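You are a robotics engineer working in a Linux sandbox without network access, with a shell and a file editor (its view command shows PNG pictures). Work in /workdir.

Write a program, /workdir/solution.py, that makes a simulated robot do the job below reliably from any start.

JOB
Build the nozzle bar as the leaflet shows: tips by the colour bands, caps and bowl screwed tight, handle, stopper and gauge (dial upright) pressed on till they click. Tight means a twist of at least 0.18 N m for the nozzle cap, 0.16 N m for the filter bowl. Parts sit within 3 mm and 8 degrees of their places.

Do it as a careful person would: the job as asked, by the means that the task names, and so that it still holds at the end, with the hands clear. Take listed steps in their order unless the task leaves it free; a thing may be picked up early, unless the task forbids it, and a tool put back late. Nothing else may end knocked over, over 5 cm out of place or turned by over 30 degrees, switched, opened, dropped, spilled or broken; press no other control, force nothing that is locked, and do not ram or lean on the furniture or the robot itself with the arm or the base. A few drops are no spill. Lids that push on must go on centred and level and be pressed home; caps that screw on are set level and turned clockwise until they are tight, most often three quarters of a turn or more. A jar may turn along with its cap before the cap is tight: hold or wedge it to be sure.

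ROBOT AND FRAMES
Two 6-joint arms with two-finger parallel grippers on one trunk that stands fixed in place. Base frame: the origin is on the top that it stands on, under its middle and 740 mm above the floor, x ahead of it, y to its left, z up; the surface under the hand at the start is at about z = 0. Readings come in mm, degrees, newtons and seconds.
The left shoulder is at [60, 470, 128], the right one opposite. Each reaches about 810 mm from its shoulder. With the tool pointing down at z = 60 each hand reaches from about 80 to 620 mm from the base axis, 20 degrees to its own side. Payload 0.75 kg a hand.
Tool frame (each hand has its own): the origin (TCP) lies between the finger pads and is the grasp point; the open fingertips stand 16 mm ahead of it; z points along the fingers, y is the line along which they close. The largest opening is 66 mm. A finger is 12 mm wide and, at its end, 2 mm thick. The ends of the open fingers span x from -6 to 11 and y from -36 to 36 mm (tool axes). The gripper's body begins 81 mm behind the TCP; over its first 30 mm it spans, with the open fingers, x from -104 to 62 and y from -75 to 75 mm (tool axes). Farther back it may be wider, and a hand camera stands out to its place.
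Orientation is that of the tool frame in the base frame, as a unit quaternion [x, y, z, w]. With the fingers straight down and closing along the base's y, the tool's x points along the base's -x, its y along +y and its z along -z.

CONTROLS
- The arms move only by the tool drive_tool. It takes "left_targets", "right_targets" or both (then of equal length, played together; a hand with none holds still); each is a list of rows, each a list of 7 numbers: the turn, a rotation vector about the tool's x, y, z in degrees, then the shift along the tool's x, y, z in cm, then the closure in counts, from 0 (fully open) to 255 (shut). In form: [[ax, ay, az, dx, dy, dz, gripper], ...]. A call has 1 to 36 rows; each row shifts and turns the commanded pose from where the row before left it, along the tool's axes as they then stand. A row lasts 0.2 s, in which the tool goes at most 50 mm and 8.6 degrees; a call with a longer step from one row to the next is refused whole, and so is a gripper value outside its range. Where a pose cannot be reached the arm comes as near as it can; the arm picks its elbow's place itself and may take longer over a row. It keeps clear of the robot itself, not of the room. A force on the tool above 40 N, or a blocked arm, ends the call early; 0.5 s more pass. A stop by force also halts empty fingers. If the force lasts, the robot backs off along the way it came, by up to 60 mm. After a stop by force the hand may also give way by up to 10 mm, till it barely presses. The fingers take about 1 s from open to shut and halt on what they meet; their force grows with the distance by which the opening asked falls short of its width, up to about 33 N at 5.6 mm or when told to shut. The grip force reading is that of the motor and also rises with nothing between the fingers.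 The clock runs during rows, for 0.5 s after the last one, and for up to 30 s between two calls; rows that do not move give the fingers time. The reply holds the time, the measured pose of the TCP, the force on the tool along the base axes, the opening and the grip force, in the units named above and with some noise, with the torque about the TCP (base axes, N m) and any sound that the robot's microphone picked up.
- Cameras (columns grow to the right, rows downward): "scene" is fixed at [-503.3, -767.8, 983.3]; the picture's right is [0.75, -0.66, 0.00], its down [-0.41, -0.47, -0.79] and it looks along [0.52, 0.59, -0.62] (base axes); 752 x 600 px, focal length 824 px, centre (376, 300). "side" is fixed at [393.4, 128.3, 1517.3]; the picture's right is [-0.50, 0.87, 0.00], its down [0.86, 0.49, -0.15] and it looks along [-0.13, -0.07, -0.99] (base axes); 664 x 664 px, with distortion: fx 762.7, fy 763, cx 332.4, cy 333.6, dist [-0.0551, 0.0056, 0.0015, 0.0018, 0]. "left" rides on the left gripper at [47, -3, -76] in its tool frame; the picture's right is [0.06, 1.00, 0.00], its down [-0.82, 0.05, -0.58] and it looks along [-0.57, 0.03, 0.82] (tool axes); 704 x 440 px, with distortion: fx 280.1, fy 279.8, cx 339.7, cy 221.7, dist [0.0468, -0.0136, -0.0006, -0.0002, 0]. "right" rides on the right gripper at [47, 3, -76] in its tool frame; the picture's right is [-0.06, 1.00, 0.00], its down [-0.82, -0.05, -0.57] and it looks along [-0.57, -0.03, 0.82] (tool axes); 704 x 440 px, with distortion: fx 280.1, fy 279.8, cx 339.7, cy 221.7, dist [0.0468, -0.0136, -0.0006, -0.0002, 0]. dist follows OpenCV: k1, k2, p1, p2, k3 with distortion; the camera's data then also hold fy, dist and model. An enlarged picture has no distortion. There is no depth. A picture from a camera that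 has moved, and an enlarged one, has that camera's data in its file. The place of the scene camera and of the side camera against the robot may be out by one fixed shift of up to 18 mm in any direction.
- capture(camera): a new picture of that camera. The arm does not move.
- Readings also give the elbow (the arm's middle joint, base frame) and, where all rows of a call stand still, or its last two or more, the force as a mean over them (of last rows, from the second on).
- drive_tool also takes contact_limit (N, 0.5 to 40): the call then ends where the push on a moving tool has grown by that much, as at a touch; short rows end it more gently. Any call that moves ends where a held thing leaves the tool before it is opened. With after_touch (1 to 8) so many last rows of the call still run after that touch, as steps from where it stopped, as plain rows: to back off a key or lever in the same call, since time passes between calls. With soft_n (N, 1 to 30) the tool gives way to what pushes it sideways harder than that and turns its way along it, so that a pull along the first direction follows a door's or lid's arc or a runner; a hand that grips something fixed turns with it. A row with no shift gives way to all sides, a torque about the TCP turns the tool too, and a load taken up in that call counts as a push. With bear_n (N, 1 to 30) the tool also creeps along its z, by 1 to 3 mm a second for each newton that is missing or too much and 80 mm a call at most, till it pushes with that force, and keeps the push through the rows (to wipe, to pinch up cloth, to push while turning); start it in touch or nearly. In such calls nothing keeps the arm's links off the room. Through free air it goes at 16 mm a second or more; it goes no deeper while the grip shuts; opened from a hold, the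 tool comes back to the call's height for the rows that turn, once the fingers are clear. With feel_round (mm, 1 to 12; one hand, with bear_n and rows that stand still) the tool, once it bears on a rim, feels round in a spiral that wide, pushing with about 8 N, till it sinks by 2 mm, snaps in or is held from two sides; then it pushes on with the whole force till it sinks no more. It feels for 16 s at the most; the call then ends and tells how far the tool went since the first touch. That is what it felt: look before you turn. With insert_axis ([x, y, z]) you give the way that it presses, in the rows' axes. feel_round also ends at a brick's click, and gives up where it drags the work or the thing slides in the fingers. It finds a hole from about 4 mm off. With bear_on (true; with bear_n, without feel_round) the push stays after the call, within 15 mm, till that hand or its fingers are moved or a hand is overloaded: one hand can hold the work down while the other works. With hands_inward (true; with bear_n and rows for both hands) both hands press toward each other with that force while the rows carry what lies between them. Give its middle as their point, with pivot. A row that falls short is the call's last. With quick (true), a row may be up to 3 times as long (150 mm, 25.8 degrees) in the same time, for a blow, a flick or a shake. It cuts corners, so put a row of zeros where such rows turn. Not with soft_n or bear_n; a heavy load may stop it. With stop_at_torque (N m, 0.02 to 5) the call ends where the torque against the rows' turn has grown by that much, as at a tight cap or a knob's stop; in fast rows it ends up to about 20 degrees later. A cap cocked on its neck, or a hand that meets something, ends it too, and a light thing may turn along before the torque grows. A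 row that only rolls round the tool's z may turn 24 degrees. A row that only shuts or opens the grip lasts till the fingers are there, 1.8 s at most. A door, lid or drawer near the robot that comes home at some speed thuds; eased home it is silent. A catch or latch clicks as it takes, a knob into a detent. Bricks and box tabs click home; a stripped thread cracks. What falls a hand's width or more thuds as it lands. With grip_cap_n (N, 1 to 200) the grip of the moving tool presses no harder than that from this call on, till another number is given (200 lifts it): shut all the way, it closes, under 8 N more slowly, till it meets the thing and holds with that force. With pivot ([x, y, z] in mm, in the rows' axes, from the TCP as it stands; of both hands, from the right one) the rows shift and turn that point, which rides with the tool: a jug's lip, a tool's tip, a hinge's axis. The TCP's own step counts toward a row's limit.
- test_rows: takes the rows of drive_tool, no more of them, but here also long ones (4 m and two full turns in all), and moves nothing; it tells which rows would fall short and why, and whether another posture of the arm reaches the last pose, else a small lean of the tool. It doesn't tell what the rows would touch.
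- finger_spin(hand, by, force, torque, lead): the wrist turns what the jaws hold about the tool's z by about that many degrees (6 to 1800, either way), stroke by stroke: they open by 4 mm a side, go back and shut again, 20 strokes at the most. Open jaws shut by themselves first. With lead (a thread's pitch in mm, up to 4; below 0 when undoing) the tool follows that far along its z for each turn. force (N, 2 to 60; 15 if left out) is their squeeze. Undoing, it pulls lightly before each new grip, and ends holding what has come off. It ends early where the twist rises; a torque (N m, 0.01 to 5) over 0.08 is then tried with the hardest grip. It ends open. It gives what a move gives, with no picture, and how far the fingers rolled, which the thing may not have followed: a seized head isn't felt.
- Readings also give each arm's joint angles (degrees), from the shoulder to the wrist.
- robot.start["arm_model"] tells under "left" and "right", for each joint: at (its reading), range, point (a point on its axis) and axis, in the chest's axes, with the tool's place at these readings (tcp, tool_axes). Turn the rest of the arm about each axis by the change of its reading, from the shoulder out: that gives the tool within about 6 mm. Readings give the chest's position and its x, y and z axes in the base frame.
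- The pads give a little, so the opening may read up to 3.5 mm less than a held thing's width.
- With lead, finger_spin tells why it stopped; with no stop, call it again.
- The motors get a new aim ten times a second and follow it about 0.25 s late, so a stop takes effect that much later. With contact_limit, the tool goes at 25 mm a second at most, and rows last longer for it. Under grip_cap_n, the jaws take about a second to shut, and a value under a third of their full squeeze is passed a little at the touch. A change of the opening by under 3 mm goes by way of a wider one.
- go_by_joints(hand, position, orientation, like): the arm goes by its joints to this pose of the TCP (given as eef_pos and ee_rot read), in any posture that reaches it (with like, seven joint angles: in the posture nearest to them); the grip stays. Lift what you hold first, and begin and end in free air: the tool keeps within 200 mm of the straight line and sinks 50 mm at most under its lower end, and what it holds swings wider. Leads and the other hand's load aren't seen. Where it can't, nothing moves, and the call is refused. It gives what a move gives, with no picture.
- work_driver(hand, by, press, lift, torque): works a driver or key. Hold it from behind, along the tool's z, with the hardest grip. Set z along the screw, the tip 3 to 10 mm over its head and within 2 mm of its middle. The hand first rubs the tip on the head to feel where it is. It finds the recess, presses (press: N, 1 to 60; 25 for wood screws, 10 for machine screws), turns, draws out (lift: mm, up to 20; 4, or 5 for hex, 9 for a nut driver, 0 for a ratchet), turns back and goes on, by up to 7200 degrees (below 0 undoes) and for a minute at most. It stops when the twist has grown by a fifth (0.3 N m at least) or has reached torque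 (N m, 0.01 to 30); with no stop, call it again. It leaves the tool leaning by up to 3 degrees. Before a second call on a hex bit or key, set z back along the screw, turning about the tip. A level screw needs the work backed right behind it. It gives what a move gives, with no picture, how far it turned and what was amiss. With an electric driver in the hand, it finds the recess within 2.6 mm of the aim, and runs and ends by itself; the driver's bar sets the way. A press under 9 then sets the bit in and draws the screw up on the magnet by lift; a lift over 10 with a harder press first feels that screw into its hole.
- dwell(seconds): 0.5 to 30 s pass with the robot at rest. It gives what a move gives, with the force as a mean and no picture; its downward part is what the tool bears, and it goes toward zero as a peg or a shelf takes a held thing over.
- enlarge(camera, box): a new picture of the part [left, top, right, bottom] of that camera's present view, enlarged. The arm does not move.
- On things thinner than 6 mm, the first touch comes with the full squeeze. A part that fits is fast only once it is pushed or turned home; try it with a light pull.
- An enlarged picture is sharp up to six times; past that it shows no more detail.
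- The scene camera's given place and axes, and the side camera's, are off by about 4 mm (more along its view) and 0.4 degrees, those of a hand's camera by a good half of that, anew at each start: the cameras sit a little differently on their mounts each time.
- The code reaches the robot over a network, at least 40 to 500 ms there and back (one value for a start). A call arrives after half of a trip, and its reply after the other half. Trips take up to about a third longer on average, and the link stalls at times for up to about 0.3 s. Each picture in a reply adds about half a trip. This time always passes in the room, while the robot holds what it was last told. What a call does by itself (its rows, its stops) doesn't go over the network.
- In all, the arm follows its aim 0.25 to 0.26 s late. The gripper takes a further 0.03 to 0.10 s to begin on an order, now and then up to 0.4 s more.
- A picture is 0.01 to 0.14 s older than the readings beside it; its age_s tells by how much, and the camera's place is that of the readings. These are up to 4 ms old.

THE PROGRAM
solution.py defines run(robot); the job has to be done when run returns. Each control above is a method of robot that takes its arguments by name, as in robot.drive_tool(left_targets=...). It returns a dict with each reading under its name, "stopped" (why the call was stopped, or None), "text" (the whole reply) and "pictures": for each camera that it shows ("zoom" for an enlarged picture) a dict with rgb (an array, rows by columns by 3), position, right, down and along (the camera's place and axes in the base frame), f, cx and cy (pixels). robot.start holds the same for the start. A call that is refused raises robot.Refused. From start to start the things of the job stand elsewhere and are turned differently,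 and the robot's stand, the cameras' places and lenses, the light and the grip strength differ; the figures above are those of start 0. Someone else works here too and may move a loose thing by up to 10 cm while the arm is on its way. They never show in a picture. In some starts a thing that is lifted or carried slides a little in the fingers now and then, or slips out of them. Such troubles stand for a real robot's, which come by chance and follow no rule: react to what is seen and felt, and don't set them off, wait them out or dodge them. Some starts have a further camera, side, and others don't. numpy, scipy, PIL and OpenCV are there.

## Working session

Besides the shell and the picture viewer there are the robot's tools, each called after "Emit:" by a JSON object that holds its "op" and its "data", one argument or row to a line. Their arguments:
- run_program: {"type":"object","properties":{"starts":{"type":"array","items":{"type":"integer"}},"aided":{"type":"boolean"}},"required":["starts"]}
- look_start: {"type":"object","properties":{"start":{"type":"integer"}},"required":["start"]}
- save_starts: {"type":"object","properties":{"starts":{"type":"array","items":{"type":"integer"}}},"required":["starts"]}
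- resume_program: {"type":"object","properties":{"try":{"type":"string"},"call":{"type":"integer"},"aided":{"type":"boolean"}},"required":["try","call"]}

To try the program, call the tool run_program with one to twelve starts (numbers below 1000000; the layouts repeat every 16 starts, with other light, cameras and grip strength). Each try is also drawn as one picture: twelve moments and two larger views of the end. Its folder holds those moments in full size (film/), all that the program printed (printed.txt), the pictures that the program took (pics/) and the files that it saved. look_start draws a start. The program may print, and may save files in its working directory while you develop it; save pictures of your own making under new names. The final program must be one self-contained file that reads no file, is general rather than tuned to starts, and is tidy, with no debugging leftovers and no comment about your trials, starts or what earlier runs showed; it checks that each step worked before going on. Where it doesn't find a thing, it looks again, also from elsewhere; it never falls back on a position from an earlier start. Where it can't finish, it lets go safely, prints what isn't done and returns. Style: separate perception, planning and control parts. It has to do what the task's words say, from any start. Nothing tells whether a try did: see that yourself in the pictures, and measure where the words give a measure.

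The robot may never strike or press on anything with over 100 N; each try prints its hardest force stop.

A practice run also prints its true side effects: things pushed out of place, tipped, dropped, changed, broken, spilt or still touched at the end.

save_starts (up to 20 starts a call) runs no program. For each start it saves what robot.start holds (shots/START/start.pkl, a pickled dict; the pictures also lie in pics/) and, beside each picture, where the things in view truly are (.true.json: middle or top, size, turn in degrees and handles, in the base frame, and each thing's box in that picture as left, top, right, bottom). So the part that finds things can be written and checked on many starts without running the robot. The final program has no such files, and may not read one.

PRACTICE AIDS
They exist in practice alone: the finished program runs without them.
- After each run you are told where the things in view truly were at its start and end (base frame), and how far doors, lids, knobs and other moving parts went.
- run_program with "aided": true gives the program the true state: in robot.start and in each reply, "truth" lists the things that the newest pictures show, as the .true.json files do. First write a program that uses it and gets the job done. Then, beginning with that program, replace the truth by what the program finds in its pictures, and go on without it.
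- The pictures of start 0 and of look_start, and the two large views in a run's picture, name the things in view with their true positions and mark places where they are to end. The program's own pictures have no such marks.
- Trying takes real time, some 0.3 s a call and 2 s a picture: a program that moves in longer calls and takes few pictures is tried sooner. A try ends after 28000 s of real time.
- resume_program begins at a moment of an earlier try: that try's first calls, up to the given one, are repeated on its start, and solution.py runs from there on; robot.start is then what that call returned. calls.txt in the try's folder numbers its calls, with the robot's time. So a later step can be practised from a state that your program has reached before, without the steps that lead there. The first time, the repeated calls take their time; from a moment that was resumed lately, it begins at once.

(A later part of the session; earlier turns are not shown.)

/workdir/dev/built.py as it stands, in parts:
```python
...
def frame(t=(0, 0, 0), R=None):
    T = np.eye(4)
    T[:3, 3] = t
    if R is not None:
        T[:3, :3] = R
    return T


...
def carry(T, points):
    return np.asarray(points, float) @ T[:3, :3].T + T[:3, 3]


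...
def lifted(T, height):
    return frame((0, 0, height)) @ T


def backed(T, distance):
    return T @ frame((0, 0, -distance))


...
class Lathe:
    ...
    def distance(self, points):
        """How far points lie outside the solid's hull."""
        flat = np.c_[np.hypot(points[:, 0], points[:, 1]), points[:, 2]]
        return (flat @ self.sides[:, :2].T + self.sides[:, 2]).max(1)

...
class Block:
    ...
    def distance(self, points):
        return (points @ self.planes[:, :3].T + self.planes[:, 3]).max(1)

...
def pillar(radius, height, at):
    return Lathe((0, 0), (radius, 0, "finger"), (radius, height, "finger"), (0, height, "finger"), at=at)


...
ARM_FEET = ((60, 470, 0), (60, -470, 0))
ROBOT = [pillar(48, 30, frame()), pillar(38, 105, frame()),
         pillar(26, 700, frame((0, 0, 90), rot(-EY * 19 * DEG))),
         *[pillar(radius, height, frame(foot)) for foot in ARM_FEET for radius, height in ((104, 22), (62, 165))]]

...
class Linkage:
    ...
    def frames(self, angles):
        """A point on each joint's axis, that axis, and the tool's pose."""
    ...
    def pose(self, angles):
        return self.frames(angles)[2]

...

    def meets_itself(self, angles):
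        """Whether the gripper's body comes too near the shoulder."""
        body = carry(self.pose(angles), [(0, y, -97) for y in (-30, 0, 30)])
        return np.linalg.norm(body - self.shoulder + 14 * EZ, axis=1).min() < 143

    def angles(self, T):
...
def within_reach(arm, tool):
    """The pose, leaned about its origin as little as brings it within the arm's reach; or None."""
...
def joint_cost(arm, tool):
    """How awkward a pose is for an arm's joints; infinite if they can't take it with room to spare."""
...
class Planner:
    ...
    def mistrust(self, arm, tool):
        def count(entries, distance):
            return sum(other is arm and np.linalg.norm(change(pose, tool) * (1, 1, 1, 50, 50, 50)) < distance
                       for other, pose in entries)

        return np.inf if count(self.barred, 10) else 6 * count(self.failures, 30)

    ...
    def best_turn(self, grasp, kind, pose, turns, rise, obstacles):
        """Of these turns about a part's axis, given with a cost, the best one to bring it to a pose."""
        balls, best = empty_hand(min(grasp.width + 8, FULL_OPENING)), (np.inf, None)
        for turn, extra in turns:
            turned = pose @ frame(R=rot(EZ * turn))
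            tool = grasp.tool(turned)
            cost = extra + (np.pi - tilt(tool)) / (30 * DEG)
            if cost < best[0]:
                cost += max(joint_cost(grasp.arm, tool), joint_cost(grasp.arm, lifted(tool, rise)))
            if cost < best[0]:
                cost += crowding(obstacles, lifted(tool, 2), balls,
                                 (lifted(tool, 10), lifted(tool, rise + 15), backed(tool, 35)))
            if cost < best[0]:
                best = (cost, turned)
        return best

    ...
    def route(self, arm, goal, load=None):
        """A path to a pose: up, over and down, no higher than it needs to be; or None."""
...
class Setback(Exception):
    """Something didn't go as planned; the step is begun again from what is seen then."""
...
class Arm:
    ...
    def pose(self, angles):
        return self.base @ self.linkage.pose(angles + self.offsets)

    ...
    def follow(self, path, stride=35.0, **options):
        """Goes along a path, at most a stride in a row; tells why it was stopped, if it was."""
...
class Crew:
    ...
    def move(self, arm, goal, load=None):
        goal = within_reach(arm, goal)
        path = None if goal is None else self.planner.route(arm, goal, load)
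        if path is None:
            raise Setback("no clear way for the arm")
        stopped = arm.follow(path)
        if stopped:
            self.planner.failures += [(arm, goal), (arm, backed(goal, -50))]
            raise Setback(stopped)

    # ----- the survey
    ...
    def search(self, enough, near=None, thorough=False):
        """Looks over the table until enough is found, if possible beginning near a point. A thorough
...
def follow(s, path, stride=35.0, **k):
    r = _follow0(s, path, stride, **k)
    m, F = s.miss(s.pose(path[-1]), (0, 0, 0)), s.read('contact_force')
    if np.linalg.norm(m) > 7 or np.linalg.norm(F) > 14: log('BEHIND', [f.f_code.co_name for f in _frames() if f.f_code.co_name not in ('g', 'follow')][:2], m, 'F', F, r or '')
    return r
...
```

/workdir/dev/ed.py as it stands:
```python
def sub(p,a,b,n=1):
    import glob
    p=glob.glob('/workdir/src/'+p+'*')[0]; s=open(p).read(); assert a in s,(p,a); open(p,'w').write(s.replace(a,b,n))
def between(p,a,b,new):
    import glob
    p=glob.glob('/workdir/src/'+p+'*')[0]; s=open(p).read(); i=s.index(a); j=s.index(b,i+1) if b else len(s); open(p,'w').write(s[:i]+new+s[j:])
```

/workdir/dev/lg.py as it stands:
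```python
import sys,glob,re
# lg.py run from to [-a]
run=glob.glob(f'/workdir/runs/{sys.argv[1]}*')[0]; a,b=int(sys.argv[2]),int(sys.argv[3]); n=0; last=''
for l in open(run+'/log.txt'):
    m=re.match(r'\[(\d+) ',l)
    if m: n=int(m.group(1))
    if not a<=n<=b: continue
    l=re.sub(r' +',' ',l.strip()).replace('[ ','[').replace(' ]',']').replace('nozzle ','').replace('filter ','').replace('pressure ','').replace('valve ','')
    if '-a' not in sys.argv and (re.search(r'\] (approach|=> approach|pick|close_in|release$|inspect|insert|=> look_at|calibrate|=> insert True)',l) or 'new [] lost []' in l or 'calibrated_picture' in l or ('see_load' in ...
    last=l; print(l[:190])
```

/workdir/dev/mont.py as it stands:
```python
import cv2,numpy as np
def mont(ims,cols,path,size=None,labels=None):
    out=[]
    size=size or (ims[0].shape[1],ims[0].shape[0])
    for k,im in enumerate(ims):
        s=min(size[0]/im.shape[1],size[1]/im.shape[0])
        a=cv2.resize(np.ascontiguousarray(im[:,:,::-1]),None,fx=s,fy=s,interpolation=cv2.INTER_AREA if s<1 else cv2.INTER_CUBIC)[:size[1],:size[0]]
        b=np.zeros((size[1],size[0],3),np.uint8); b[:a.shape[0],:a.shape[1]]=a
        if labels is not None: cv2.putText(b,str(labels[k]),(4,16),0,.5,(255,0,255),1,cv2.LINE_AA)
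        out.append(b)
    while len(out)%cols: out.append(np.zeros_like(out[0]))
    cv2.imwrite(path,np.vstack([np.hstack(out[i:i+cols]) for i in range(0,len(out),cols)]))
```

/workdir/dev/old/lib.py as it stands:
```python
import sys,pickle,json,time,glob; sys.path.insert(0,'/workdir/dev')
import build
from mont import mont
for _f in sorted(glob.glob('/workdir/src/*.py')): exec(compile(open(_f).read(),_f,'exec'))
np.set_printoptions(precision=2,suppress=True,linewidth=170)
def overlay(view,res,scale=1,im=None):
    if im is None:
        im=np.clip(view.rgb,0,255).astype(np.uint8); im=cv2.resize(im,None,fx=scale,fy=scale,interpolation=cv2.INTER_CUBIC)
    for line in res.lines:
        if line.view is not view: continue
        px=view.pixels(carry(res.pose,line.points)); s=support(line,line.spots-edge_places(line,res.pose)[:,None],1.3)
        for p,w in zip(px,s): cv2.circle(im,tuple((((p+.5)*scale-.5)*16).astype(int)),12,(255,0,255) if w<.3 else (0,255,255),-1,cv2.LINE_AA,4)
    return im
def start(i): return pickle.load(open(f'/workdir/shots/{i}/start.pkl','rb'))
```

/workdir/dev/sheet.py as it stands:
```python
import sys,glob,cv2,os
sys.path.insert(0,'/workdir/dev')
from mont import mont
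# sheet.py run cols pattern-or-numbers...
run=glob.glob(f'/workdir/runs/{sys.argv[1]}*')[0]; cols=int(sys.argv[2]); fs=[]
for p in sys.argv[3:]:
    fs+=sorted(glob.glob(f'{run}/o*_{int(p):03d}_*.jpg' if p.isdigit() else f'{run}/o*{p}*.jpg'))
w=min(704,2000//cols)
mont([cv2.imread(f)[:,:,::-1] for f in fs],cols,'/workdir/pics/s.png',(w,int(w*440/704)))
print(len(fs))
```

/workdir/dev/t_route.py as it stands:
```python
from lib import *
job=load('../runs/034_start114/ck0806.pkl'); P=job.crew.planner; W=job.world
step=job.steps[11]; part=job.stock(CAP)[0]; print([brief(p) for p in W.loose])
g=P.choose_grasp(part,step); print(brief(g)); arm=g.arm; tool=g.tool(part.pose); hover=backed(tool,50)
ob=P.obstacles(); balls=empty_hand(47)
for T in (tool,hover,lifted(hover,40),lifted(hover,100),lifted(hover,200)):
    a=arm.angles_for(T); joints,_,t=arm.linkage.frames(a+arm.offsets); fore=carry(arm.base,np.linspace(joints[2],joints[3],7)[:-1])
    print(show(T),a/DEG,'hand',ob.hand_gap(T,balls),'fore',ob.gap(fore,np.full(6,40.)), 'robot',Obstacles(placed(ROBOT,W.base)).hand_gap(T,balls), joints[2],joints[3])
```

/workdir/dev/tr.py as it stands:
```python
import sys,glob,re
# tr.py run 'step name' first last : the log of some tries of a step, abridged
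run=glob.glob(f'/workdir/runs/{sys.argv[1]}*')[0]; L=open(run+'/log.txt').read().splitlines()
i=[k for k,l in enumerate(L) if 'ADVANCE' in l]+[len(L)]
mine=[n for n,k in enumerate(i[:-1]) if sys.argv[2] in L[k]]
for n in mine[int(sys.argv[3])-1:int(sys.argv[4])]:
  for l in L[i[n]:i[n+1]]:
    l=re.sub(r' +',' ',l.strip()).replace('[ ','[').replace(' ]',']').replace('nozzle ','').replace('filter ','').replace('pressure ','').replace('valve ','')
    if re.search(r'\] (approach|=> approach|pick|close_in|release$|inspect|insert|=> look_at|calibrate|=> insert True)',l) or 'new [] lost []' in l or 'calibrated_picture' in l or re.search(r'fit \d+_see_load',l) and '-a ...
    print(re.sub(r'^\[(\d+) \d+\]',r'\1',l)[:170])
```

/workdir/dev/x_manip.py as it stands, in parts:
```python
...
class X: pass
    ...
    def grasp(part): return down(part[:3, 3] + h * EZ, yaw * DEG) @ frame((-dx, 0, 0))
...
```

```bash
cd /workdir/dev; python3 - <<'EOF'
from ed import *
sub('60','''    def meets_itself(self, angles):
        """Whether the gripper's body comes too near the shoulder."""
        body = carry(self.pose(angles), [(0, y, -97) for y in (-30, 0, 30)])
        return np.linalg.norm(body - self.shoulder + 14 * EZ, axis=1).min() < 143
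''','''    def meets_robot(self, angles):
        """Whether the gripper's body comes too near the shoulder, or the forearm too near the trunk
        on the hand's way to or from this pose."""
        joints, _, tool = self.frames(angles)
        body = carry(tool, [(0, y, -97) for y in (-30, 0, 30)])
        forearm = np.linspace(joints[2], [joints[3], joints[3] - 50 * tool[:3, 2]], 7).reshape(-1, 3)
        return (np.linalg.norm(body - self.shoulder + 14 * EZ, axis=1).min() < 143
                or TRUNK.distance(forearm).min() < 48)
''')
sub('30','''ROBOT = [pillar(48, 30, frame()), pillar(38, 105, frame()),
         pillar(26, 700, frame((0, 0, 90), rot(-EY * 19 * DEG))),
''','''TRUNK = pillar(26, 700, frame((0, 0, 90), rot(-EY * 19 * DEG)))
ROBOT = [pillar(48, 30, frame()), pillar(38, 105, frame()), TRUNK,
''')
sub('65','meets_itself','meets_robot')
sub('75','''        goal = within_reach(arm, goal)
        path = None if goal is None else self.planner.route(arm, goal, load)
        if path is None:
            raise Setback("no clear way for the arm")
        stopped = arm.follow(path)
        if stopped:
            self.planner.failures += [(arm, goal), (arm, backed(goal, -50))]
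            raise Setback(stopped)
''','''        end = within_reach(arm, goal)
        path = None if end is None else self.planner.route(arm, end, load)
        trouble = arm.follow(path) if path else "no clear way for the arm"
        if trouble:
            self.planner.failures += [(arm, goal), (arm, backed(goal, -50))]
            raise Setback(trouble)
''')
sub('65','''                cost += max(joint_cost(grasp.arm, tool), joint_cost(grasp.arm, lifted(tool, rise)))
''','''                cost += max(joint_cost(grasp.arm, tool), joint_cost(grasp.arm, lifted(tool, rise)))
                cost += self.mistrust(grasp.arm, lifted(tool, rise + 14)) / 2
''')
EOF
grep -n meets_itself ../src/*; python3 t_route.py | sed -n 2,4p
for r in 117 125 112 119 121 127 126; do echo == $r; grep -B7 -v '^\[' ../runs/034_start$r/log.txt | grep -E '^[a-zA-Z]|examine|grip |reach_down|pinpoint' | sed 's/  */ /g' | cut -c1-150; done
```

```text
G(left lean41 w32 o47 c5.6)
[159.79 120.35  21.22] t135.0 y2.9 [ 94.9   22.28 115.93 -52.42  64.27 -52.55] hand 5.52597930060228 fore 30.0 robot 5.52597930060228 [ 45.14 303.62 384.2 ] [ 27.17 102.52 162.31]
[124.48 118.56  56.58] t135.0 y2.9 [100.26  18.4  113.21 -47.55  71.46 -55.32] hand 13.663589553259555 fore 30.0 robot 13.663589553259555 [ 32.88 323.14 394.91] [ -8.17 100.87 197.64]
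== 117
[530 825] examine 318 None moved None 
nozzle cap 4: the nozzle cap isn't where it was
[539 836] examine 323 None moved None 
nozzle cap 4: the nozzle cap isn't where it was
The nozzle bar is built.
== 125
[109 202] fit 102_pinpoint score 0.23 n 186 chg [-0.3 0. 0. 0.1 0.2 0.1]
[110 204] BEHIND ['reach_down', 'close_in'] [ 2.9 2.4 -7.3] F [-3.6 2.2 9.8] 
[110 204] reach_down False miss [ 2.9 2.5 -7.3] F [-3.6 2.2 9.8] 
strainer 3: the fingers haven't got the strainer as they should
[886 1491] examine 483 None moved None 
stopper: the stopper isn't where it was
[905 1535] fit 490_pinpoint score 0.38 n 146 chg [-2.5 0.6 -0.1 -0.2 1.4 0. ]
[907 1538] BEHIND ['reach_down', 'close_in'] [ 6.4 -9. -8.6] F [0.7 1.6 0.5] 
[908 1539] BEHIND ['reach_down', 'close_in'] [ 6. -8.5 -8.5] F [0.6 1.7 0.7] 
[908 1539] reach_down False miss [ 6.1 -8.5 -8.5] F [0.6 1.7 0.7] 
stopper: the fingers haven't got the stopper as they should
The nozzle bar is built.
== 112
[56 130] examine 071 strainer@[103.8 182. -0.8] t0.4 y-0.0 moved [-0. 0.1 0. ] 
[59 135] fit 072_pinpoint score 0.00 n 182 chg [-0. 0. -0. 0. 0. 0.]
strainer 1: the strainer has moved
blue tip 4: stopped in row 15 (right hand): the held thing left the tool; the commanded pose is now the measured one
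The nozzle bar is built.
== 119
strainer 2: stopped in row 8 (left hand): the held thing left the tool; the commanded pose is now the measured one
[295 605] examine 212 None moved None 
yellow tip 3: the yellow tip isn't where it was
[595 1148] examine 356 None moved None 
nozzle cap 3: the nozzle cap isn't where it was
The nozzle bar is built.
== 121
strainer 1: stopped in row 12 (left hand): the held thing left the tool; the commanded pose is now the measured one
[827 1284] fit 470_pinpoint score 0.79 n 242 chg [0.3 1. 0.1 0.9 0.7 0.2]
[829 1288] reach_down True miss [ 0. -0.8 0.4] F [-0.1 1.4 2.1] 
[830 1289] grip F [1.5 0.3 6.6] z 35.0 open 0.0 
stopper: the fingers haven't got the stopper as they should
The nozzle bar is built.
== 127
[79 152] examine 087 None moved None 
strainer 2: the strainer isn't where it was
[328 531] examine 237 None moved None 
nozzle cap 1: the nozzle cap isn't where it was
The nozzle bar is built.
== 126
strainer 4: the strainer doesn't go in
The nozzle bar is built.
```

```bash
cd /workdir/dev; cat > t_pick.py <<'EOF'
import sys,glob,numpy as np
from PIL import Image
from mont import mont
ims=[];labs=[]
for a in sys.argv[2:]:
    r,n=a.split(':'); f=sorted(glob.glob(f'../runs/{r}/o*_{n}_*.jpg'))[0]
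    ims.append(np.array(Image.open(f).convert('RGB'))); labs.append('                             '+r[9:])
c=int(sys.argv[1]); mont(ims,c,'../pics/s.png',(1560//c,int(1560//c*.625)),labs)
EOF
python3 t_pick.py 4 034_start117:318 034_start117:323 034_start125:102 034_start125:483 034_start125:490 034_start112:072 034_start119:212 034_start119:356 034_start121:470 034_start127:087 034_start127:237 034_start114:311; python3 tr.py 034_start126 'strainer 4' 1 1 | grep -v FOLLOW | cut -c1-150 | head -60
```

```text
137 ==== ADVANCE strainer 4 try 1
137 choose_grasp G(right lean13 w20 o35 c2.5)
137 move right [145.3 -352.1 87.4] t167.0 y-127.4 None
141 examine 116 strainer@[136.4 -367.4 0.5] t0.7 y0.0 moved [0.3 0.3 0.5]
141 choose_grasp G(right lean14 w20 o35 c2.3)
142 SAID test_rows: every row is in reach
145 fit 117_pinpoint score 0.49 n 153 chg [0.1 -0.1 0. -0. -0. -0.]
145 settle miss [-0.8 -0.9 -4.4] F [-0.8 0.5 1.4]
147 settle miss [-0.6 -0.8 -0.1] F [-0.8 0. 1.3]
147 reach_down True miss [-0.6 -0.8 -0.1] F [-0.8 0. 1.3]
148 grip F [1.1 2.2 1.4] z 38.0 open 17.4
148 => close_in strainer@[136.5 -367.6 0.5] t0.7 y-0.0
150 see_load hold [-3.5 -0.1 37.5] t166.4 y-127.7
150 choose_placing P(True [270. -105. 54.] t0.0 y-52.0 c1.1)
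150 move right [275.5 -104.8 133.3] t166.4 y179.6 strainer@[-3.5 -0.1 37.5] t166.4 y-127.7
152 see_load hold [-3.4 -0. 37.4] t166.5 y-128.0
152 fit 122_sight_socket score 0.45 n 781 chg [0.1 0.1 0.4 0.2 0. -0.1]
152 SIGHT foot [2.3 -3.6 92.7] axis [0.4 0.5]
158 settle miss [-0.7 -0.8 2.6] F [0.6 -0.1 -0.8]
159 see_load hold [-3.3 0. 37.3] t166.6 y-128.1
159 fit 125_sight_socket score 0.44 n 780 chg [0.2 0.2 0.4 0.1 0.1 -0.1]
159 SIGHT foot [0.5 0.6 79.3] axis [-0.1 0.3]
160 settle miss [-0.3 -0.3 1.] F [1.8 1.7 -1.1]
163 see_load hold [-13.8 0.9 35.4] t147.7 y-126.8
163 fit 132_sight_socket score 0.40 n 674 chg [0.6 0. 0.3 0.1 -0.1 -0.1]
163 SIGHT foot [10.8 1.1 57.2] axis [-17.9 -0.1]
164 => insert False
164 choose_placing P(True [270. -105. 54.] t0.0 y-49.6 c3.5)
164 move right [277.2 -104.7 133.3] t147.7 y178.4 strainer@[-13.8 0.9 35.4] t147.7 y-126.8
166 see_load hold [-13.8 1. 35.4] t147.8 y-127.3
166 fit 135_sight_socket score 0.49 n 310 chg [-0.2 0. 0.5 0. 0.2 0.]
166 SIGHT foot [-0.9 1.8 96.4] axis [-0.4 -0.5]
167 settle miss [0.3 0.3 -0.7] F [-0.4 -0.9 0.5]
168 see_load hold [-13.8 1.1 35.6] t147.9 y-127.8
168 fit 138_sight_socket score 0.53 n 342 chg [-0.3 0.4 0.8 0.1 0.3 0.]
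168 SIGHT foot [-0.5 -0.4 82.4] axis [-0.1 -0.2]
171 settle miss [0. 0.2 1.9] F [-0.6 -0.6 1.3]
173 BEHIND ['lower', 'insert'] [-15.3 3.2 -2.3] F [8.1 2.3 7.9]
174 see_load hold [-12.5 1.1 36.7] t147.9 y-127.8
174 fit 145_sight_socket score 0.39 n 671 chg [0.1 0.1 0.9 0.2 0.3 -0.]
174 SIGHT foot [15.5 -1.1 53.9] axis [-0.7 -0.5]
175 BEHIND ['lower', 'insert'] [13.5 -3.5 8.4] F [0.8 -0.1 -1.4]
175 => insert False
175 choose_placing P(True [270. -105. 54.] t0.0 y-48.8 c3.2)
175 move right [278.9 -104.6 133.8] t147.9 y178.1 strainer@[-12.5 1.1 36.7] t147.9 y-127.8
177 see_load hold [-13.1 1.4 32.6] t154.8 y-130.2
177 fit 152_sight_socket score 0.48 n 342 chg [-0.3 0.2 0.4 0. 0.3 0.1]
177 SIGHT foot [4.1 1. 100.5] axis [6.2 -0.9]
183 settle miss [0. -0.3 -1.] F [2.4 2.3 -0.8]
184 see_load hold [-13.1 1.4 32.6] t154.8 y-130.3
184 fit 159_sight_socket score 0.41 n 452 chg [-0.2 0.2 0.1 0. 0.4 -0.]
184 SIGHT foot [-0. 0.2 83.1] axis [-0.6 -0.2]
184 settle miss [0. -0.2 -1.1] F [2.4 2.3 -0.8]
186 BEHIND ['lower', 'insert'] [0.7 1.1 -7.2] F [1.1 -2.6 16.5]
187 see_load hold [-11.7 1.1 33.8] t154.5 y-129.8
187 fit 166_sight_socket score 0.40 n 441 chg [0.1 -0.6 -0.2 -0.1 0.4 -0.1]
187 SIGHT foot [-4.1 -0.3 58.9] axis [0.6 0.4]
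188 BEHIND ['lower', 'insert'] [1.1 0.2 10.4] F [-0.5 -0.3 -2.2]
188 => insert False
strainer 4: the strainer doesn't go in
```

View /workdir/pics/s.png

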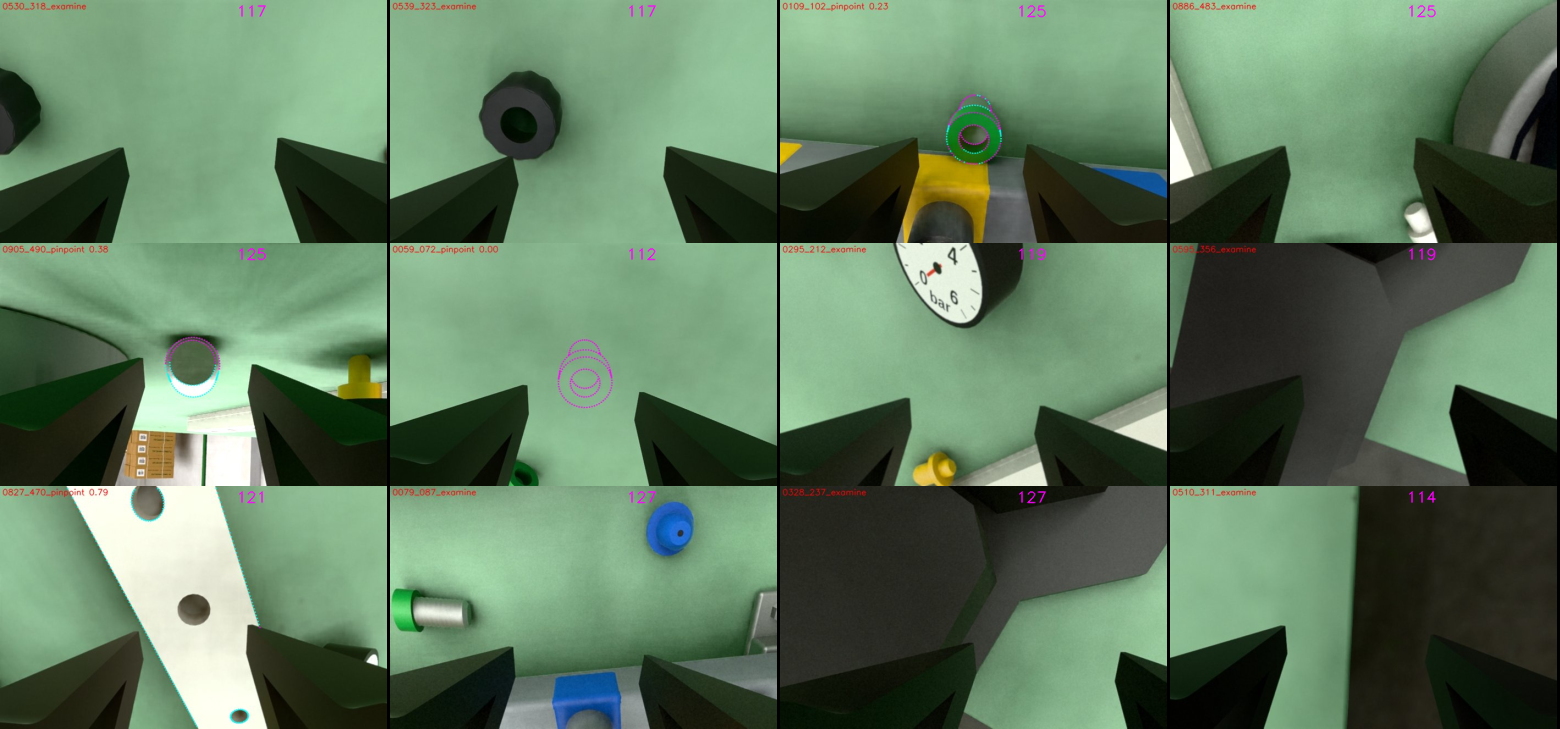

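```bash
cd /workdir/dev; sed -n 140,290p ../src/70_arm*; python3 lg.py 034_start126 150 163 -a | grep -E 'FOLLOW|SAID' | cut -c1-260
```

```text
            return self.note(control(**arguments))
        except self.robot.Refused as refusal:
            raise Setback(str(refusal)) from refusal

    def drive(self, rows, **options):
        return self.call(self.robot.drive_tool, **{f"{self.hand}_targets": rows}, **options)

    def rest(self, count):
        return [[0, 0, 0, 0, 0, 0, self.closure]] * count

    def rows(self, path, stride):
        """Rows along a path that lead each joint by its friction, and the lead they end with."""
        corners = np.array([self.angles, *path])
        lengths = [max(np.linalg.norm(step[:3]) / stride, np.linalg.norm(step[3:]) / (stride * 0.17 * DEG), 1e-6)
                   for step in (change(self.linkage.pose(a), self.linkage.pose(b)) for a, b in zip(corners, path))]
        marks = np.r_[0, np.cumsum(lengths)]
        count = max(int(np.ceil(marks[-1])), 1) + (2 if marks[-1] > 2 else 0)
        pace = np.cumsum(np.minimum(np.minimum(np.arange(1, count + 1), np.arange(count, 0, -1)), 3))
        way = np.array([np.interp(pace / pace[-1] * marks[-1], marks, joint) for joint in corners.T]).T
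        rows, trail, last, friction = [], self.trail, self.angles, self.linkage.friction(path[-1])
        command = self.linkage.pose(last + trail)
        for angles in way:
            moving = np.abs(angles - last) > 0.15 * friction
            trail, last = np.where(moving, np.sign(angles - last) * friction, trail), np.where(moving, angles, last)
            step = change(command, self.linkage.pose(last + trail))
            command = command @ nudge(step)
            rows.append(row_for(step, self.closure))
        return rows, trail

    def follow(self, path, stride=35.0, **options):
        """Goes along a path, at most a stride in a row; tells why it was stopped, if it was."""
        rows, trail = self.rows(path, stride)
        short = np.abs(path[-1] - self.angles).max() < 2 * DEG
        rows += self.rest(1)
        for first in range(0, len(rows), 36):
            stopped = self.drive(rows[first:first + 36], **options)["stopped"]
            if stopped:
                self.trail = np.zeros(6)
                return stopped
        friction = self.linkage.friction(self.angles)
        self.trail = np.clip(trail + path[-1] - self.angles, -friction, friction) if short else trail
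        behind = np.linalg.norm(self.miss(self.pose(path[-1]), (0, 0, 0)))
        return "the hand is blocked" if behind > 9 and np.linalg.norm(self.read("contact_force")) > 14 else None

    def line(self, goal, start=None):
        """The straight path to a pose."""
        start = self.tool if start is None else start
        step = change(start, goal)
        count = int(np.linalg.norm(step[:3]) / 8 + np.linalg.norm(step[3:]) / (3 * DEG)) + 1
        return [self.angles_for(blend(start, goal, (k + 1) / count)) for k in range(count)]

    def glide(self, goal, stride, **options):
        """Goes straight to a pose, leaning the tool if it is out of reach otherwise."""
        goal = within_reach(self, goal)
        if goal is None:
            raise Setback("a pose is out of reach")
        return self.follow(self.line(goal), stride, **options)

    def can_reach(self, poses, opening):
        """Whether the controller would take the hand through these poses to the last one."""
        told = [self.linkage.pose(angles) for angles in (self.angles, *map(self.angles_for, poses))]
        rows = [row_for(change(a, b), closure_for(opening)) for a, b in zip(told, told[1:])]
        return f"row {len(rows)}:" not in self.robot.test_rows(**{f"{self.hand}_targets": rows})["text"]

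    def swing_to(self, goal):
        """Goes to a pose by the joints, high over the table."""
        self.follow(np.linspace(self.angles, self.angles_for(goal), 8)[1:])

    def miss(self, goal, point):
        return carry(goal, point) - carry(self.tool, point)

    def trim(self, goal, point, upward, stride=10.0):
        """Moves a point of the tool to its goal by few joints: sideways by the wrist, upward by the shoulder."""
        tool, joints = self.tool, [1, 3, 4, 5] if upward else [3, 4, 5]
        slopes = adjoint(frame(R=tool[:3, :3]) @ frame(-np.asarray(point))) @ self.linkage.jacobian(
            self.angles + self.offsets)[:, joints]
        wanted = np.r_[self.miss(goal, point), rotvec(goal[:3, :3] @ tool[:3, :3].T)]
        weights, angles = np.array([1, 1, upward, 5, 5, 5]), self.angles.copy()
        angles[joints] += np.linalg.lstsq(slopes * weights[:, None], wanted * weights, rcond=None)[0]
        return self.follow([angles], stride)

    def settle(self, goal, point=(0, 0, 0), sideways=0.7, upward=1.5, most_push=None):
        """Brings a point of the tool to where it lies at the goal, against the joints' friction,
        unless the tool comes to bear on something."""
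        most_push = self.push + 9 if most_push is None else most_push
        for _ in range(6):
            miss = self.miss(goal, point)
            askew = np.linalg.norm(change(self.tool, goal)[3:])
            if self.push > most_push and miss[2] < 0:
                return
            if np.hypot(*miss[:2]) > 3.5 or abs(miss[2]) > 6 or askew > 2 * DEG:
                stopped = self.follow(self.line(goal), 12.0)
            elif np.hypot(*miss[:2]) > sideways or abs(miss[2]) > upward:
                stopped = self.trim(goal, point, abs(miss[2]) > upward)
            else:
                return
            if stopped:
                raise Setback(stopped)

    def shift(self, way, count, **options):
        """Shifts the command by a vector of the world, whether or not the tool can follow."""
        step = way @ self.tool[:3, :3] / count / 10
        return self.drive([[0, 0, 0, *map(float, step), self.closure]] * count + self.rest(2), **options)["stopped"]

    def feel_in(self, way):
        """Presses a held part on its socket's rim and feels round for the hole."""
        self.drive(self.rest(3), bear_n=4, feel_round=4, insert_axis=[float(v) for v in way @ self.tool[:3, :3]])
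        self.trail = np.zeros(6)

    @property
    def roll(self):
        """The last joint's angle, counted about the tool's z."""
        return self.angles[5] * self.linkage.signs[5]

    @property
    def twist(self):
        """The torque with which the hand turns about the tool's z."""
        return -self.read("wrist_torque") @ self.tool[:3, 2]

    def roll_by(self, angle, opening, pitch=0.0, **options):
        """Sets the fingers, then rolls the tool along a thread of this pitch; tells how far it went."""
        count, before = int(abs(angle) / (22 * DEG)) + 1, self.roll
        first, self.closure = closure_for(opening) != self.closure, closure_for(opening)
        row = [0, 0, float(angle / count / DEG), 0, 0, float(pitch * angle / count / (20 * np.pi)), self.closure]
        if self.drive(self.rest(first) + [row] * count + self.rest(1), **options)["stopped"]:
            self.trail = np.zeros(6)
        return self.roll - before

    def open_to(self, width):
        if closure_for(width) != self.closure:
            self.closure = closure_for(width)
            self.drive(self.rest(1), grip_cap_n=FULL_GRIP)

    def grip(self):
        self.closure = 255
        self.drive(self.rest(2), grip_cap_n=FULL_GRIP)
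[153 323] FOLLOW settle want [0.52 0.34 1.53 0.13 -2.51 0.17] got [0.54 0.63 1.05 0.09 -2.25 0.09] trail [0.24 0.59 -0.4 0.15 0.09 0.12] asked [-2.3 3.7 -10.7] err [0.7 1. 0.1] foot [0.7 1. 
[154 324] FOLLOW trim want [0. 0. 0. -0.02 0.29 0.16] got [-0. 0.13 0.06 0.01 0.4 0.11] trail [0.24 0.59 0.4 0.15 -0.09 0.12] asked [-0.7 -1. 0.2] err [-0.6 -0.6 -1.1] foot [-0.6 -0.6 81.2] 
[155 326] FOLLOW trim want [0. 0. 0. -0.02 -0.2 0.01] got [0.05 0.09 0.04 -0.24 -0.18 0.09] trail [0.24 0.45 0.34 -0.15 -0.01 0.12] asked [0.6 0.6 -0.1] err [0.2 -0.7 -1.] foot [0.2 -0.7 80.
[156 327] FOLLOW trim want [0. 0. 0. 0.14 -0.11 -0.04] got [0.02 0.02 0.01 0.11 0.01 0.] trail [0.19 0.36 0.3 0.07 -0.09 0.04] asked [-0.2 0.7 0.] err [-0.4 -0.4 -0.1] foot [-0.4 -0.4 79.9] 
[157 328] FOLLOW trim want [0. 0. 0. -0.02 -0.14 -0.02] got [0.02 0.03 0.02 0.01 -0.02 0.11] trail [0.17 0.34 0.3 0.15 -0.09 -0.12] asked [0.4 0.4 -0.1] err [-0.6 -0.4 -0.2] foot [-0.6 -0.4 
[158 330] FOLLOW trim want [0. 0. 0. -0.06 -0.16 -0.12] got [0.02 -0.01 -0.01 -0.11 -0.4 0.] trail [0.15 0.31 0.28 0.12 -0.09 -0.12] asked [0.6 0.4 -0.1] err [0.7 0.8 -0.1] foot [0.7 0.8 79.
[160 332] FOLLOW trim want [0. -0.34 0. 0.01 0.26 0.08] got [0.06 -0.22 -0.01 -0.11 0.12 0.1] trail [0.13 0.32 0.29 -0.11 0.09 -0.12] asked [-0.5 -0.6 2.7] err [0.3 0.4 -1.] foot [0.3 0.3 81
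[161 335] FOLLOW trim want [0. 1.49 0. 0.01 -0.3 -0.26] got [0.11 1.49 0.02 -0.11 -0.18 -0.01] trail [0.08 -0.59 0.29 0.01 0.09 0.1] asked [-0.1 -0.1 -11.] err [-0.7 -0.4 -0.1] foot [-0.5 -0
[162 337] FOLLOW lower want [0. 1.07 1.88 0.08 -2.91 -0.54] got [-0.01 0.82 1.09 -0.03 -1.93 -0.42] trail [-0.04 0.59 0.27 0.12 -0.09 -0.12] asked [-0. 0. -17.9] err [0.9 0.4 5.8] foot [0.4 
```

```bash
cd /workdir/dev; grep -n 'stopper' ../runs/034_start121/log.txt | sed 's/  */ /g' | cut -c1-190 | head -12; echo; python3 lg.py 034_start127 50 80 | grep -v FOLLOW | cut -c1-170 | head -50
```

```text
52:[25 50] stock 033 1.5s 6 new ['pressure gauge@[221. 107.5 3.4] t49.9 y161.7', 'strainer@[309.2 236.9 -0.2] t0.0 y0.0', 'red tip@[245.2 169.9 11.8] t0.0 y0.1', 'valve handle@[ 432.2 -247.4
899:[479 746] stock 303 0.4s 9 new ['stopper@[244.5 49.7 6. ] t0.0 y0.1'] lost []
1451:[819 1269] ==== ADVANCE stopper try 1
1452:[819 1269] pick stopper@[244.5 49.7 6. ] t0.0 y0.1 stopper
1453:[819 1269] approach stopper@[244.5 49.7 6. ] t0.0 y0.1 function
1460:[823 1280] stock 468 0.7s 3 new [] lost ['stopper@[244.5 49.7 6. ] t0.0 y0.1']
1461:[824 1280] examine 469 stopper@[244.5 49.7 6. ] t0.0 y0.1 moved [0. 0. 0.] 
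1463:[824 1280] => approach (stopper@[244.5 49.7 6. ] t0.0 y0.1, G(right lean0 w19 o34 c0.0))
1464:[824 1280] close_in stopper@[244.5 49.7 6. ] t0.0 y0.1 G(right lean0 w19 o34 c0.0)
1470:stopper: the fingers haven't got the stopper as they should
1471:[831 1290] recover stopper
1480:[837 1304] ==== ADVANCE stopper try 2

[50 113] examine 057 strainer@[418.2 164.2 0.3] t1.2 y-0.0 moved [-0. 0.4 0.4]
[50 113] choose_grasp G(left lean1 w20 o35 c0.2)
[53 117] fit 058_pinpoint score 0.64 n 185 chg [-0.2 -0.3 -0. 0. 0.1 0.2]
[54 119] settle miss [0.6 -0.7 0.4] F [0.5 -0.6 0.8]
[57 123] settle miss [-0.5 0.3 0.9] F [3.2 -3.4 -0.9]
[57 123] reach_down True miss [-0.5 0.3 0.9] F [3.2 -3.4 -0.9]
[58 124] grip F [3.5 -3.3 -0.6] z 38.6 open 17.9
[58 124] => close_in strainer@[418. 163.9 0.3] t1.3 y0.2
[60 126] fit 059_see_load score 0.67 n 185 chg [0.8 -0.4 -0.4 -0.8 -1.4 0.]
[60 126] see_load hold [2.7 -0. 38.7] t179.4 y154.0
[60 126] choose_placing P(True [365. 105. 54.] t0.0 y20.7 c0.4)
[60 126] move left [368.1 104.7 134.7] t179.4 y174.7 strainer@[2.7 -0. 38.7] t179.4 y154.0
[62 130] fit 061_see_load score 0.40 n 186 chg [-0.1 -0. 0. -0.1 0.1 -0.]
[62 130] fit 063_see_load score 0.40 n 185 chg [-5.6 2.7 0.8 5.6 11.8 -0.5]
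[62 130] fit 065_see_load score 0.30 n 150 chg [2. -0.7 3.1 -0.8 -3.3 1.3]
[62 130] see_load hold [2.7 -0.1 38.7] t179.4 y154.0
[62 130] fit 067_sight_socket score 0.52 n 918 chg [-0. -0.6 1.1 -0.2 -0.2 -0.]
[62 130] SIGHT foot [0.1 -0.3 97.8] axis [-0. -0.2]
[68 137] settle miss [-0.3 0.1 2.1] F [1.4 -1.4 -0.2]
[69 137] fit 068_see_load score 0.40 n 186 chg [-0. -0. 0.1 -0.1 0. -0.]
[69 137] fit 070_see_load score 0.40 n 186 chg [-5.6 2.7 0.9 5.5 11.7 -0.5]
[69 137] fit 072_see_load score 0.28 n 144 chg [2. -0.8 3.2 -1.1 -3.5 1.]
[69 137] see_load hold [2.8 -0.1 38.6] t179.4 y154.0
[69 137] fit 074_sight_socket score 0.52 n 910 chg [0.2 -0.4 0.6 -0.2 -0.3 -0.]
[69 137] SIGHT foot [0.1 -0.3 80.4] axis [0.3 0.5]
[69 137] settle miss [-0.2 0.3 1.6] F [1.4 -1.4 -0.2]
[72 142] fit 075_see_load score 0.35 n 152 chg [-0.2 0.2 0.1 0.2 0.3 -0.]
[72 142] fit 077_see_load score 0.36 n 151 chg [-5.8 3. 1.1 6.4 12.1 1.4]
[72 142] fit 079_see_load score 0.26 n 156 chg [1.3 -0.2 3.3 0. -2.2 1.8]
[72 142] see_load hold [3. -0.1 38.5] t179.7 y154.0
[72 142] fit 081_sight_socket score 0.48 n 685 chg [-0.2 -0.4 0.8 -0.3 -0.4 -0.]
[72 142] SIGHT foot [0. 0.2 55.6] axis [1.3 -0.2]
[74 147] => release strainer@[364.6 105. 56.] t0.9 y20.5
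[75 147] fit 082_inspect score 0.52 n 879 chg [0.2 -0.2 0.6 -0.2 -0.3 0.]
[75 147] fit 083_inspect score 0.46 n 156 chg [0.1 -0.2 -0.4 0. -0.1 0.]
[75 147] fit 084_inspect score 0.46 n 156 chg [0.5 -0.2 -2.1 -0.4 -1.1 0.]
[75 147] ==== ADVANCE strainer 2 try 1
[75 147] choose_grasp G(left lean0 w20 o35 c0.0)
[75 147] move left [323.7 106.6 89.] t180.0 y170.6 None
[78 152] stock 086 0.7s 17 new ['strainer@[319.6 50.2 8.4] t84.1 y-106.1'] lost ['strainer@[321.3 107. -0.2] t0.1 y0.0']
[79 152] examine 087 None moved None
strainer 2: the strainer isn't where it was
[79 152] recover strainer 2
```

```bash
cd /workdir/dev; python3 lg.py 034_start126 150 178 -a | grep -E 'see_load' | cut -c1-150; python3 sheet.py 034_start126 4 123 126 127 129 131 133 136 139 141 146 148 153
```

```text
[150 316] fit 118_see_load score 0.39 n 160 chg [-0.1 -0.3 0.2 0. 0.2 0.3]
[150 316] fit 119_see_load score 0.41 n 160 chg [-0.2 -0.3 0.2 0.2 0.3 1.1]
[150 316] see_load hold [-3.5 -0.1 37.5] t166.4 y-127.7
[152 320] fit 120_see_load score 0.32 n 159 chg [-0.1 0. 0.2 -0. 0.2 0.3]
[152 320] fit 121_see_load score 0.33 n 160 chg [-0.2 0.1 0.2 0.1 0.4 1.]
[152 320] see_load hold [-3.4 -0. 37.4] t166.5 y-128.0
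[159 330] fit 123_see_load score 0.29 n 159 chg [-0. -0. 0.1 -0. 0. 0.1]
[159 330] fit 124_see_load score 0.29 n 159 chg [-0.1 -0. 0.1 -0. 0.1 0.1]
[159 330] see_load hold [-3.3 0. 37.3] t166.6 y-128.1
[163 337] fit 126_see_load score 0.20 n 152 chg [-0. -0.1 0. -0.1 0.1 -0.]
[163 337] fit 127_see_load score 0.20 n 152 chg [-0.1 -0.1 0. -0.2 0.2 -0.]
[163 337] fit 128_see_load score 0.20 n 151 chg [-3.7 -4.7 0.8 -10.2 8.1 -0.1]
[163 337] fit 129_see_load score 0.20 n 150 chg [3.6 4.5 0.6 9.7 -7.8 0.]
[163 337] fit 130_see_load score 0.28 n 146 chg [-2.1 -1.3 -2.2 -4.6 5.8 1.8]
[163 337] fit 131_see_load score 0.20 n 151 chg [7.1 8.9 2.3 19.6 -15.7 0.1]
[163 337] see_load hold [-13.8 0.9 35.4] t147.7 y-126.8
[166 344] fit 133_see_load score 0.38 n 143 chg [-0.1 0.1 -0.1 0.1 0.3 0.4]
[166 344] fit 134_see_load score 0.35 n 135 chg [-0.8 0. -0.2 0.1 1.5 1.8]
[166 344] see_load hold [-13.8 1. 35.4] t147.8 y-127.3
[168 347] fit 136_see_load score 0.34 n 139 chg [-0.2 0. -0.1 0.1 0.3 0.4]
[168 347] fit 137_see_load score 0.33 n 133 chg [-1.1 -0.2 -0.2 -0.3 1.9 1.8]
[168 347] see_load hold [-13.8 1.1 35.6] t147.9 y-127.8
[174 357] fit 139_see_load score 0.07 n 134 chg [-1.1 -1.3 -0.3 0. -0. -0.]
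[174 357] fit 140_see_load score 0.07 n 133 chg [-1.1 -1.2 0.1 0.1 -0.1 0.]
[174 357] fit 141_see_load score 0.06 n 149 chg [-3.3 -4.1 -1.5 0.9 -1.3 -0.3]
[174 357] fit 142_see_load score 0.09 n 145 chg [4.8 5. 1.9 4.8 -4.9 -0.9]
[174 357] fit 143_see_load score 0.06 n 184 chg [1.3 1. 1.7 5.6 -6.1 -0.2]
[174 357] fit 144_see_load score 0.08 n 166 chg [-3.9 -4.5 -0.8 -7.6 6.7 -0.6]
[174 357] see_load hold [-12.5 1.1 36.7] t147.9 y-127.8
[177 364] fit 146_see_load score 0.06 n 136 chg [0.7 1.2 0.2 0.3 -0.2 0.]
[177 364] fit 147_see_load score 0.06 n 132 chg [5.1 5.6 3.8 1. -1.7 -0.9]
[177 364] fit 148_see_load score 0.05 n 154 chg [5.2 6.1 2.4 1.4 -0.9 0.4]
[177 364] fit 149_see_load score 0.11 n 152 chg [5.4 6.7 4.3 4.7 -3.7 1.]
[177 364] fit 150_see_load score 0.05 n 201 chg [4.2 6.9 2. 2.4 2.1 1.9]
[177 364] fit 151_see_load score 0.10 n 177 chg [-2.7 -3.4 3.1 -7.8 4.9 -5.2]
[177 364] see_load hold [-13.1 1.4 32.6] t154.8 y-130.2
12
```

View /workdir/pics/s.png

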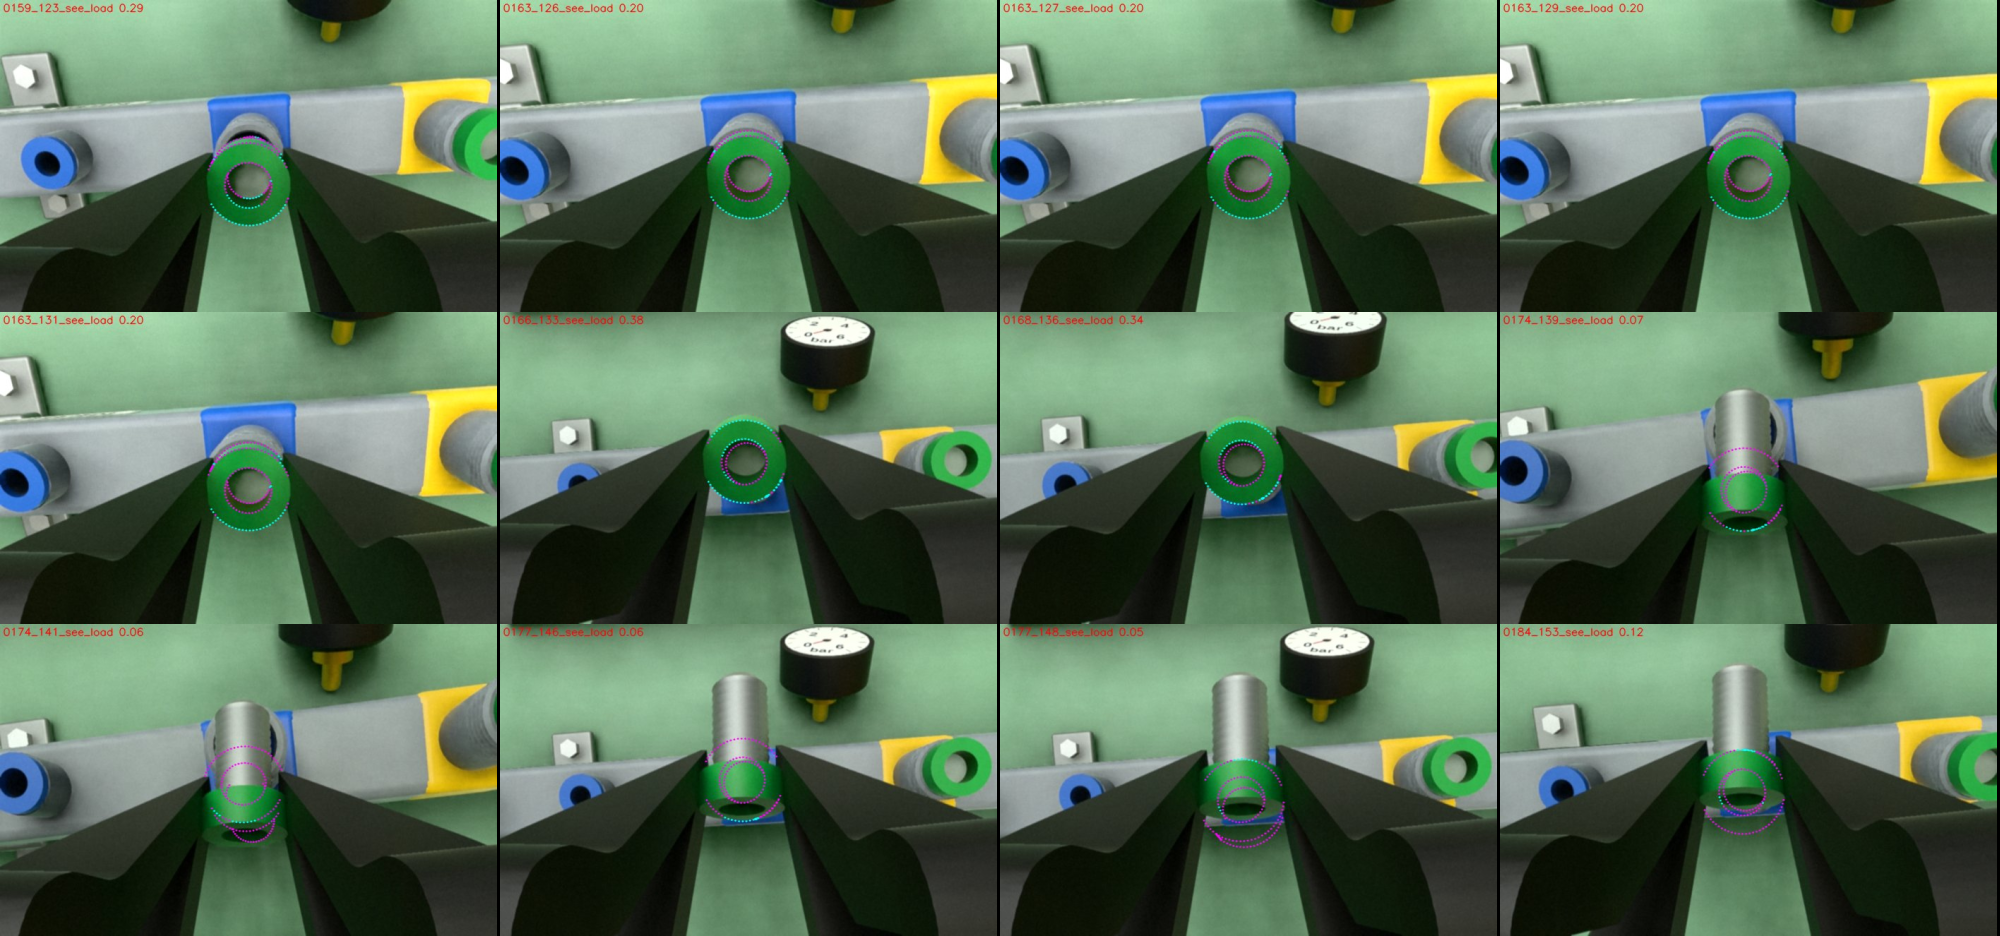

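```bash
cd /workdir/dev; cat > t_piv.py <<'EOF'
import re,glob,sys,numpy as np
for run in sorted(glob.glob('../runs/03[0-9]*/log.txt')):
    sc=[];last=None;step=''
    for l in open(run):
        if 'ADVANCE' in l: step=l.split('ADVANCE')[1].strip(); last=None
        m=re.search(r'fit (\d+)_see_load score ([\d.]+) n (\d+)',l)
        if m: sc.append((float(m[2]),int(m[3]),m[1]))
        m=re.search(r'\[(\d+) .*see_load hold \[(.*)\] t([\d.]+)',l)
        if m:
            t=float(m[3])
            if last is not None and abs(t-last[0])>6 or max(sc)[0]<0.14: print(run[8:20],m[1],step,'tilt',last and last[0],'->',t,'prev',last and last[1],'first',sc[0][:2],'best',max(sc))
            last=(t,max(sc)[0]); sc=[]
EOF
python3 t_piv.py
```

```text
030_start67/ 115 strainer 3 try 2 tilt 108.0 -> 114.1 prev 0.48 first (0.33, 199) best (0.46, 198, '117')
030_start72/ 308 nozzle cap 1 try 1 tilt 175.8 -> 166.5 prev 0.43 first (0.27, 365) best (0.43, 337, '302')
030_start72/ 318 nozzle cap 1 try 1 tilt 166.6 -> 173.1 prev 0.47 first (0.32, 415) best (0.4, 336, '316')
031_start66/ 279 filter bowl try 1 tilt 178.8 -> 164.8 prev 0.4 first (0.33, 338) best (0.41, 137, '256')
031_start66/ 286 filter bowl try 1 tilt 164.8 -> 173.5 prev 0.41 first (0.22, 304) best (0.44, 356, '260')
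032_start86/ 77 strainer 1 try 2 tilt 147.1 -> 140.8 prev 0.59 first (0.34, 154) best (0.44, 158, '071')
032_start86/ 108 strainer 2 try 1 tilt 166.5 -> 146.0 prev 0.37 first (0.3, 168) best (0.4, 162, '119')
032_start86/ 113 strainer 2 try 1 tilt 146.0 -> 166.5 prev 0.4 first (0.25, 134) best (0.31, 168, '125')
032_start86/ 121 strainer 2 try 1 tilt 166.5 -> 146.4 prev 0.31 first (0.3, 171) best (0.38, 157, '135')
032_start91/ 786 filter bowl try 1 tilt 179.6 -> 169.4 prev 0.39 first (0.34, 355) best (0.43, 146, '542')
032_start91/ 789 filter bowl try 1 tilt 169.4 -> 179.4 prev 0.43 first (0.22, 310) best (0.38, 334, '548')
032_start93/ 128 strainer 3 try 1 tilt 171.7 -> 163.0 prev 0.38 first (0.43, 191) best (0.61, 194, '116')
032_start93/ 178 strainer 4 try 1 tilt 170.5 -> 144.5 prev 0.34 first (0.31, 178) best (0.39, 177, '162')
032_start94/ 248 strainer 4 try 2 tilt 166.5 -> 147.1 prev 0.34 first (0.33, 154) best (0.41, 160, '240')
034_start126 163 strainer 4 try 1 tilt 166.6 -> 147.7 prev 0.29 first (0.2, 152) best (0.28, 146, '130')
034_start126 174 strainer 4 try 1 tilt 147.9 -> 147.9 prev 0.34 first (0.07, 134) best (0.09, 145, '142')
034_start126 177 strainer 4 try 1 tilt 147.9 -> 154.8 prev 0.09 first (0.06, 136) best (0.11, 152, '149')
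034_start126 184 strainer 4 try 1 tilt 154.8 -> 154.8 prev 0.11 first (0.12, 145) best (0.12, 145, '153')
034_start126 187 strainer 4 try 1 tilt 154.8 -> 154.5 prev 0.12 first (0.09, 141) best (0.12, 177, '165')
034_start126 191 strainer 4 try 1 tilt 154.5 -> 160.8 prev 0.12 first (0.12, 131) best (0.28, 192, '172')
```

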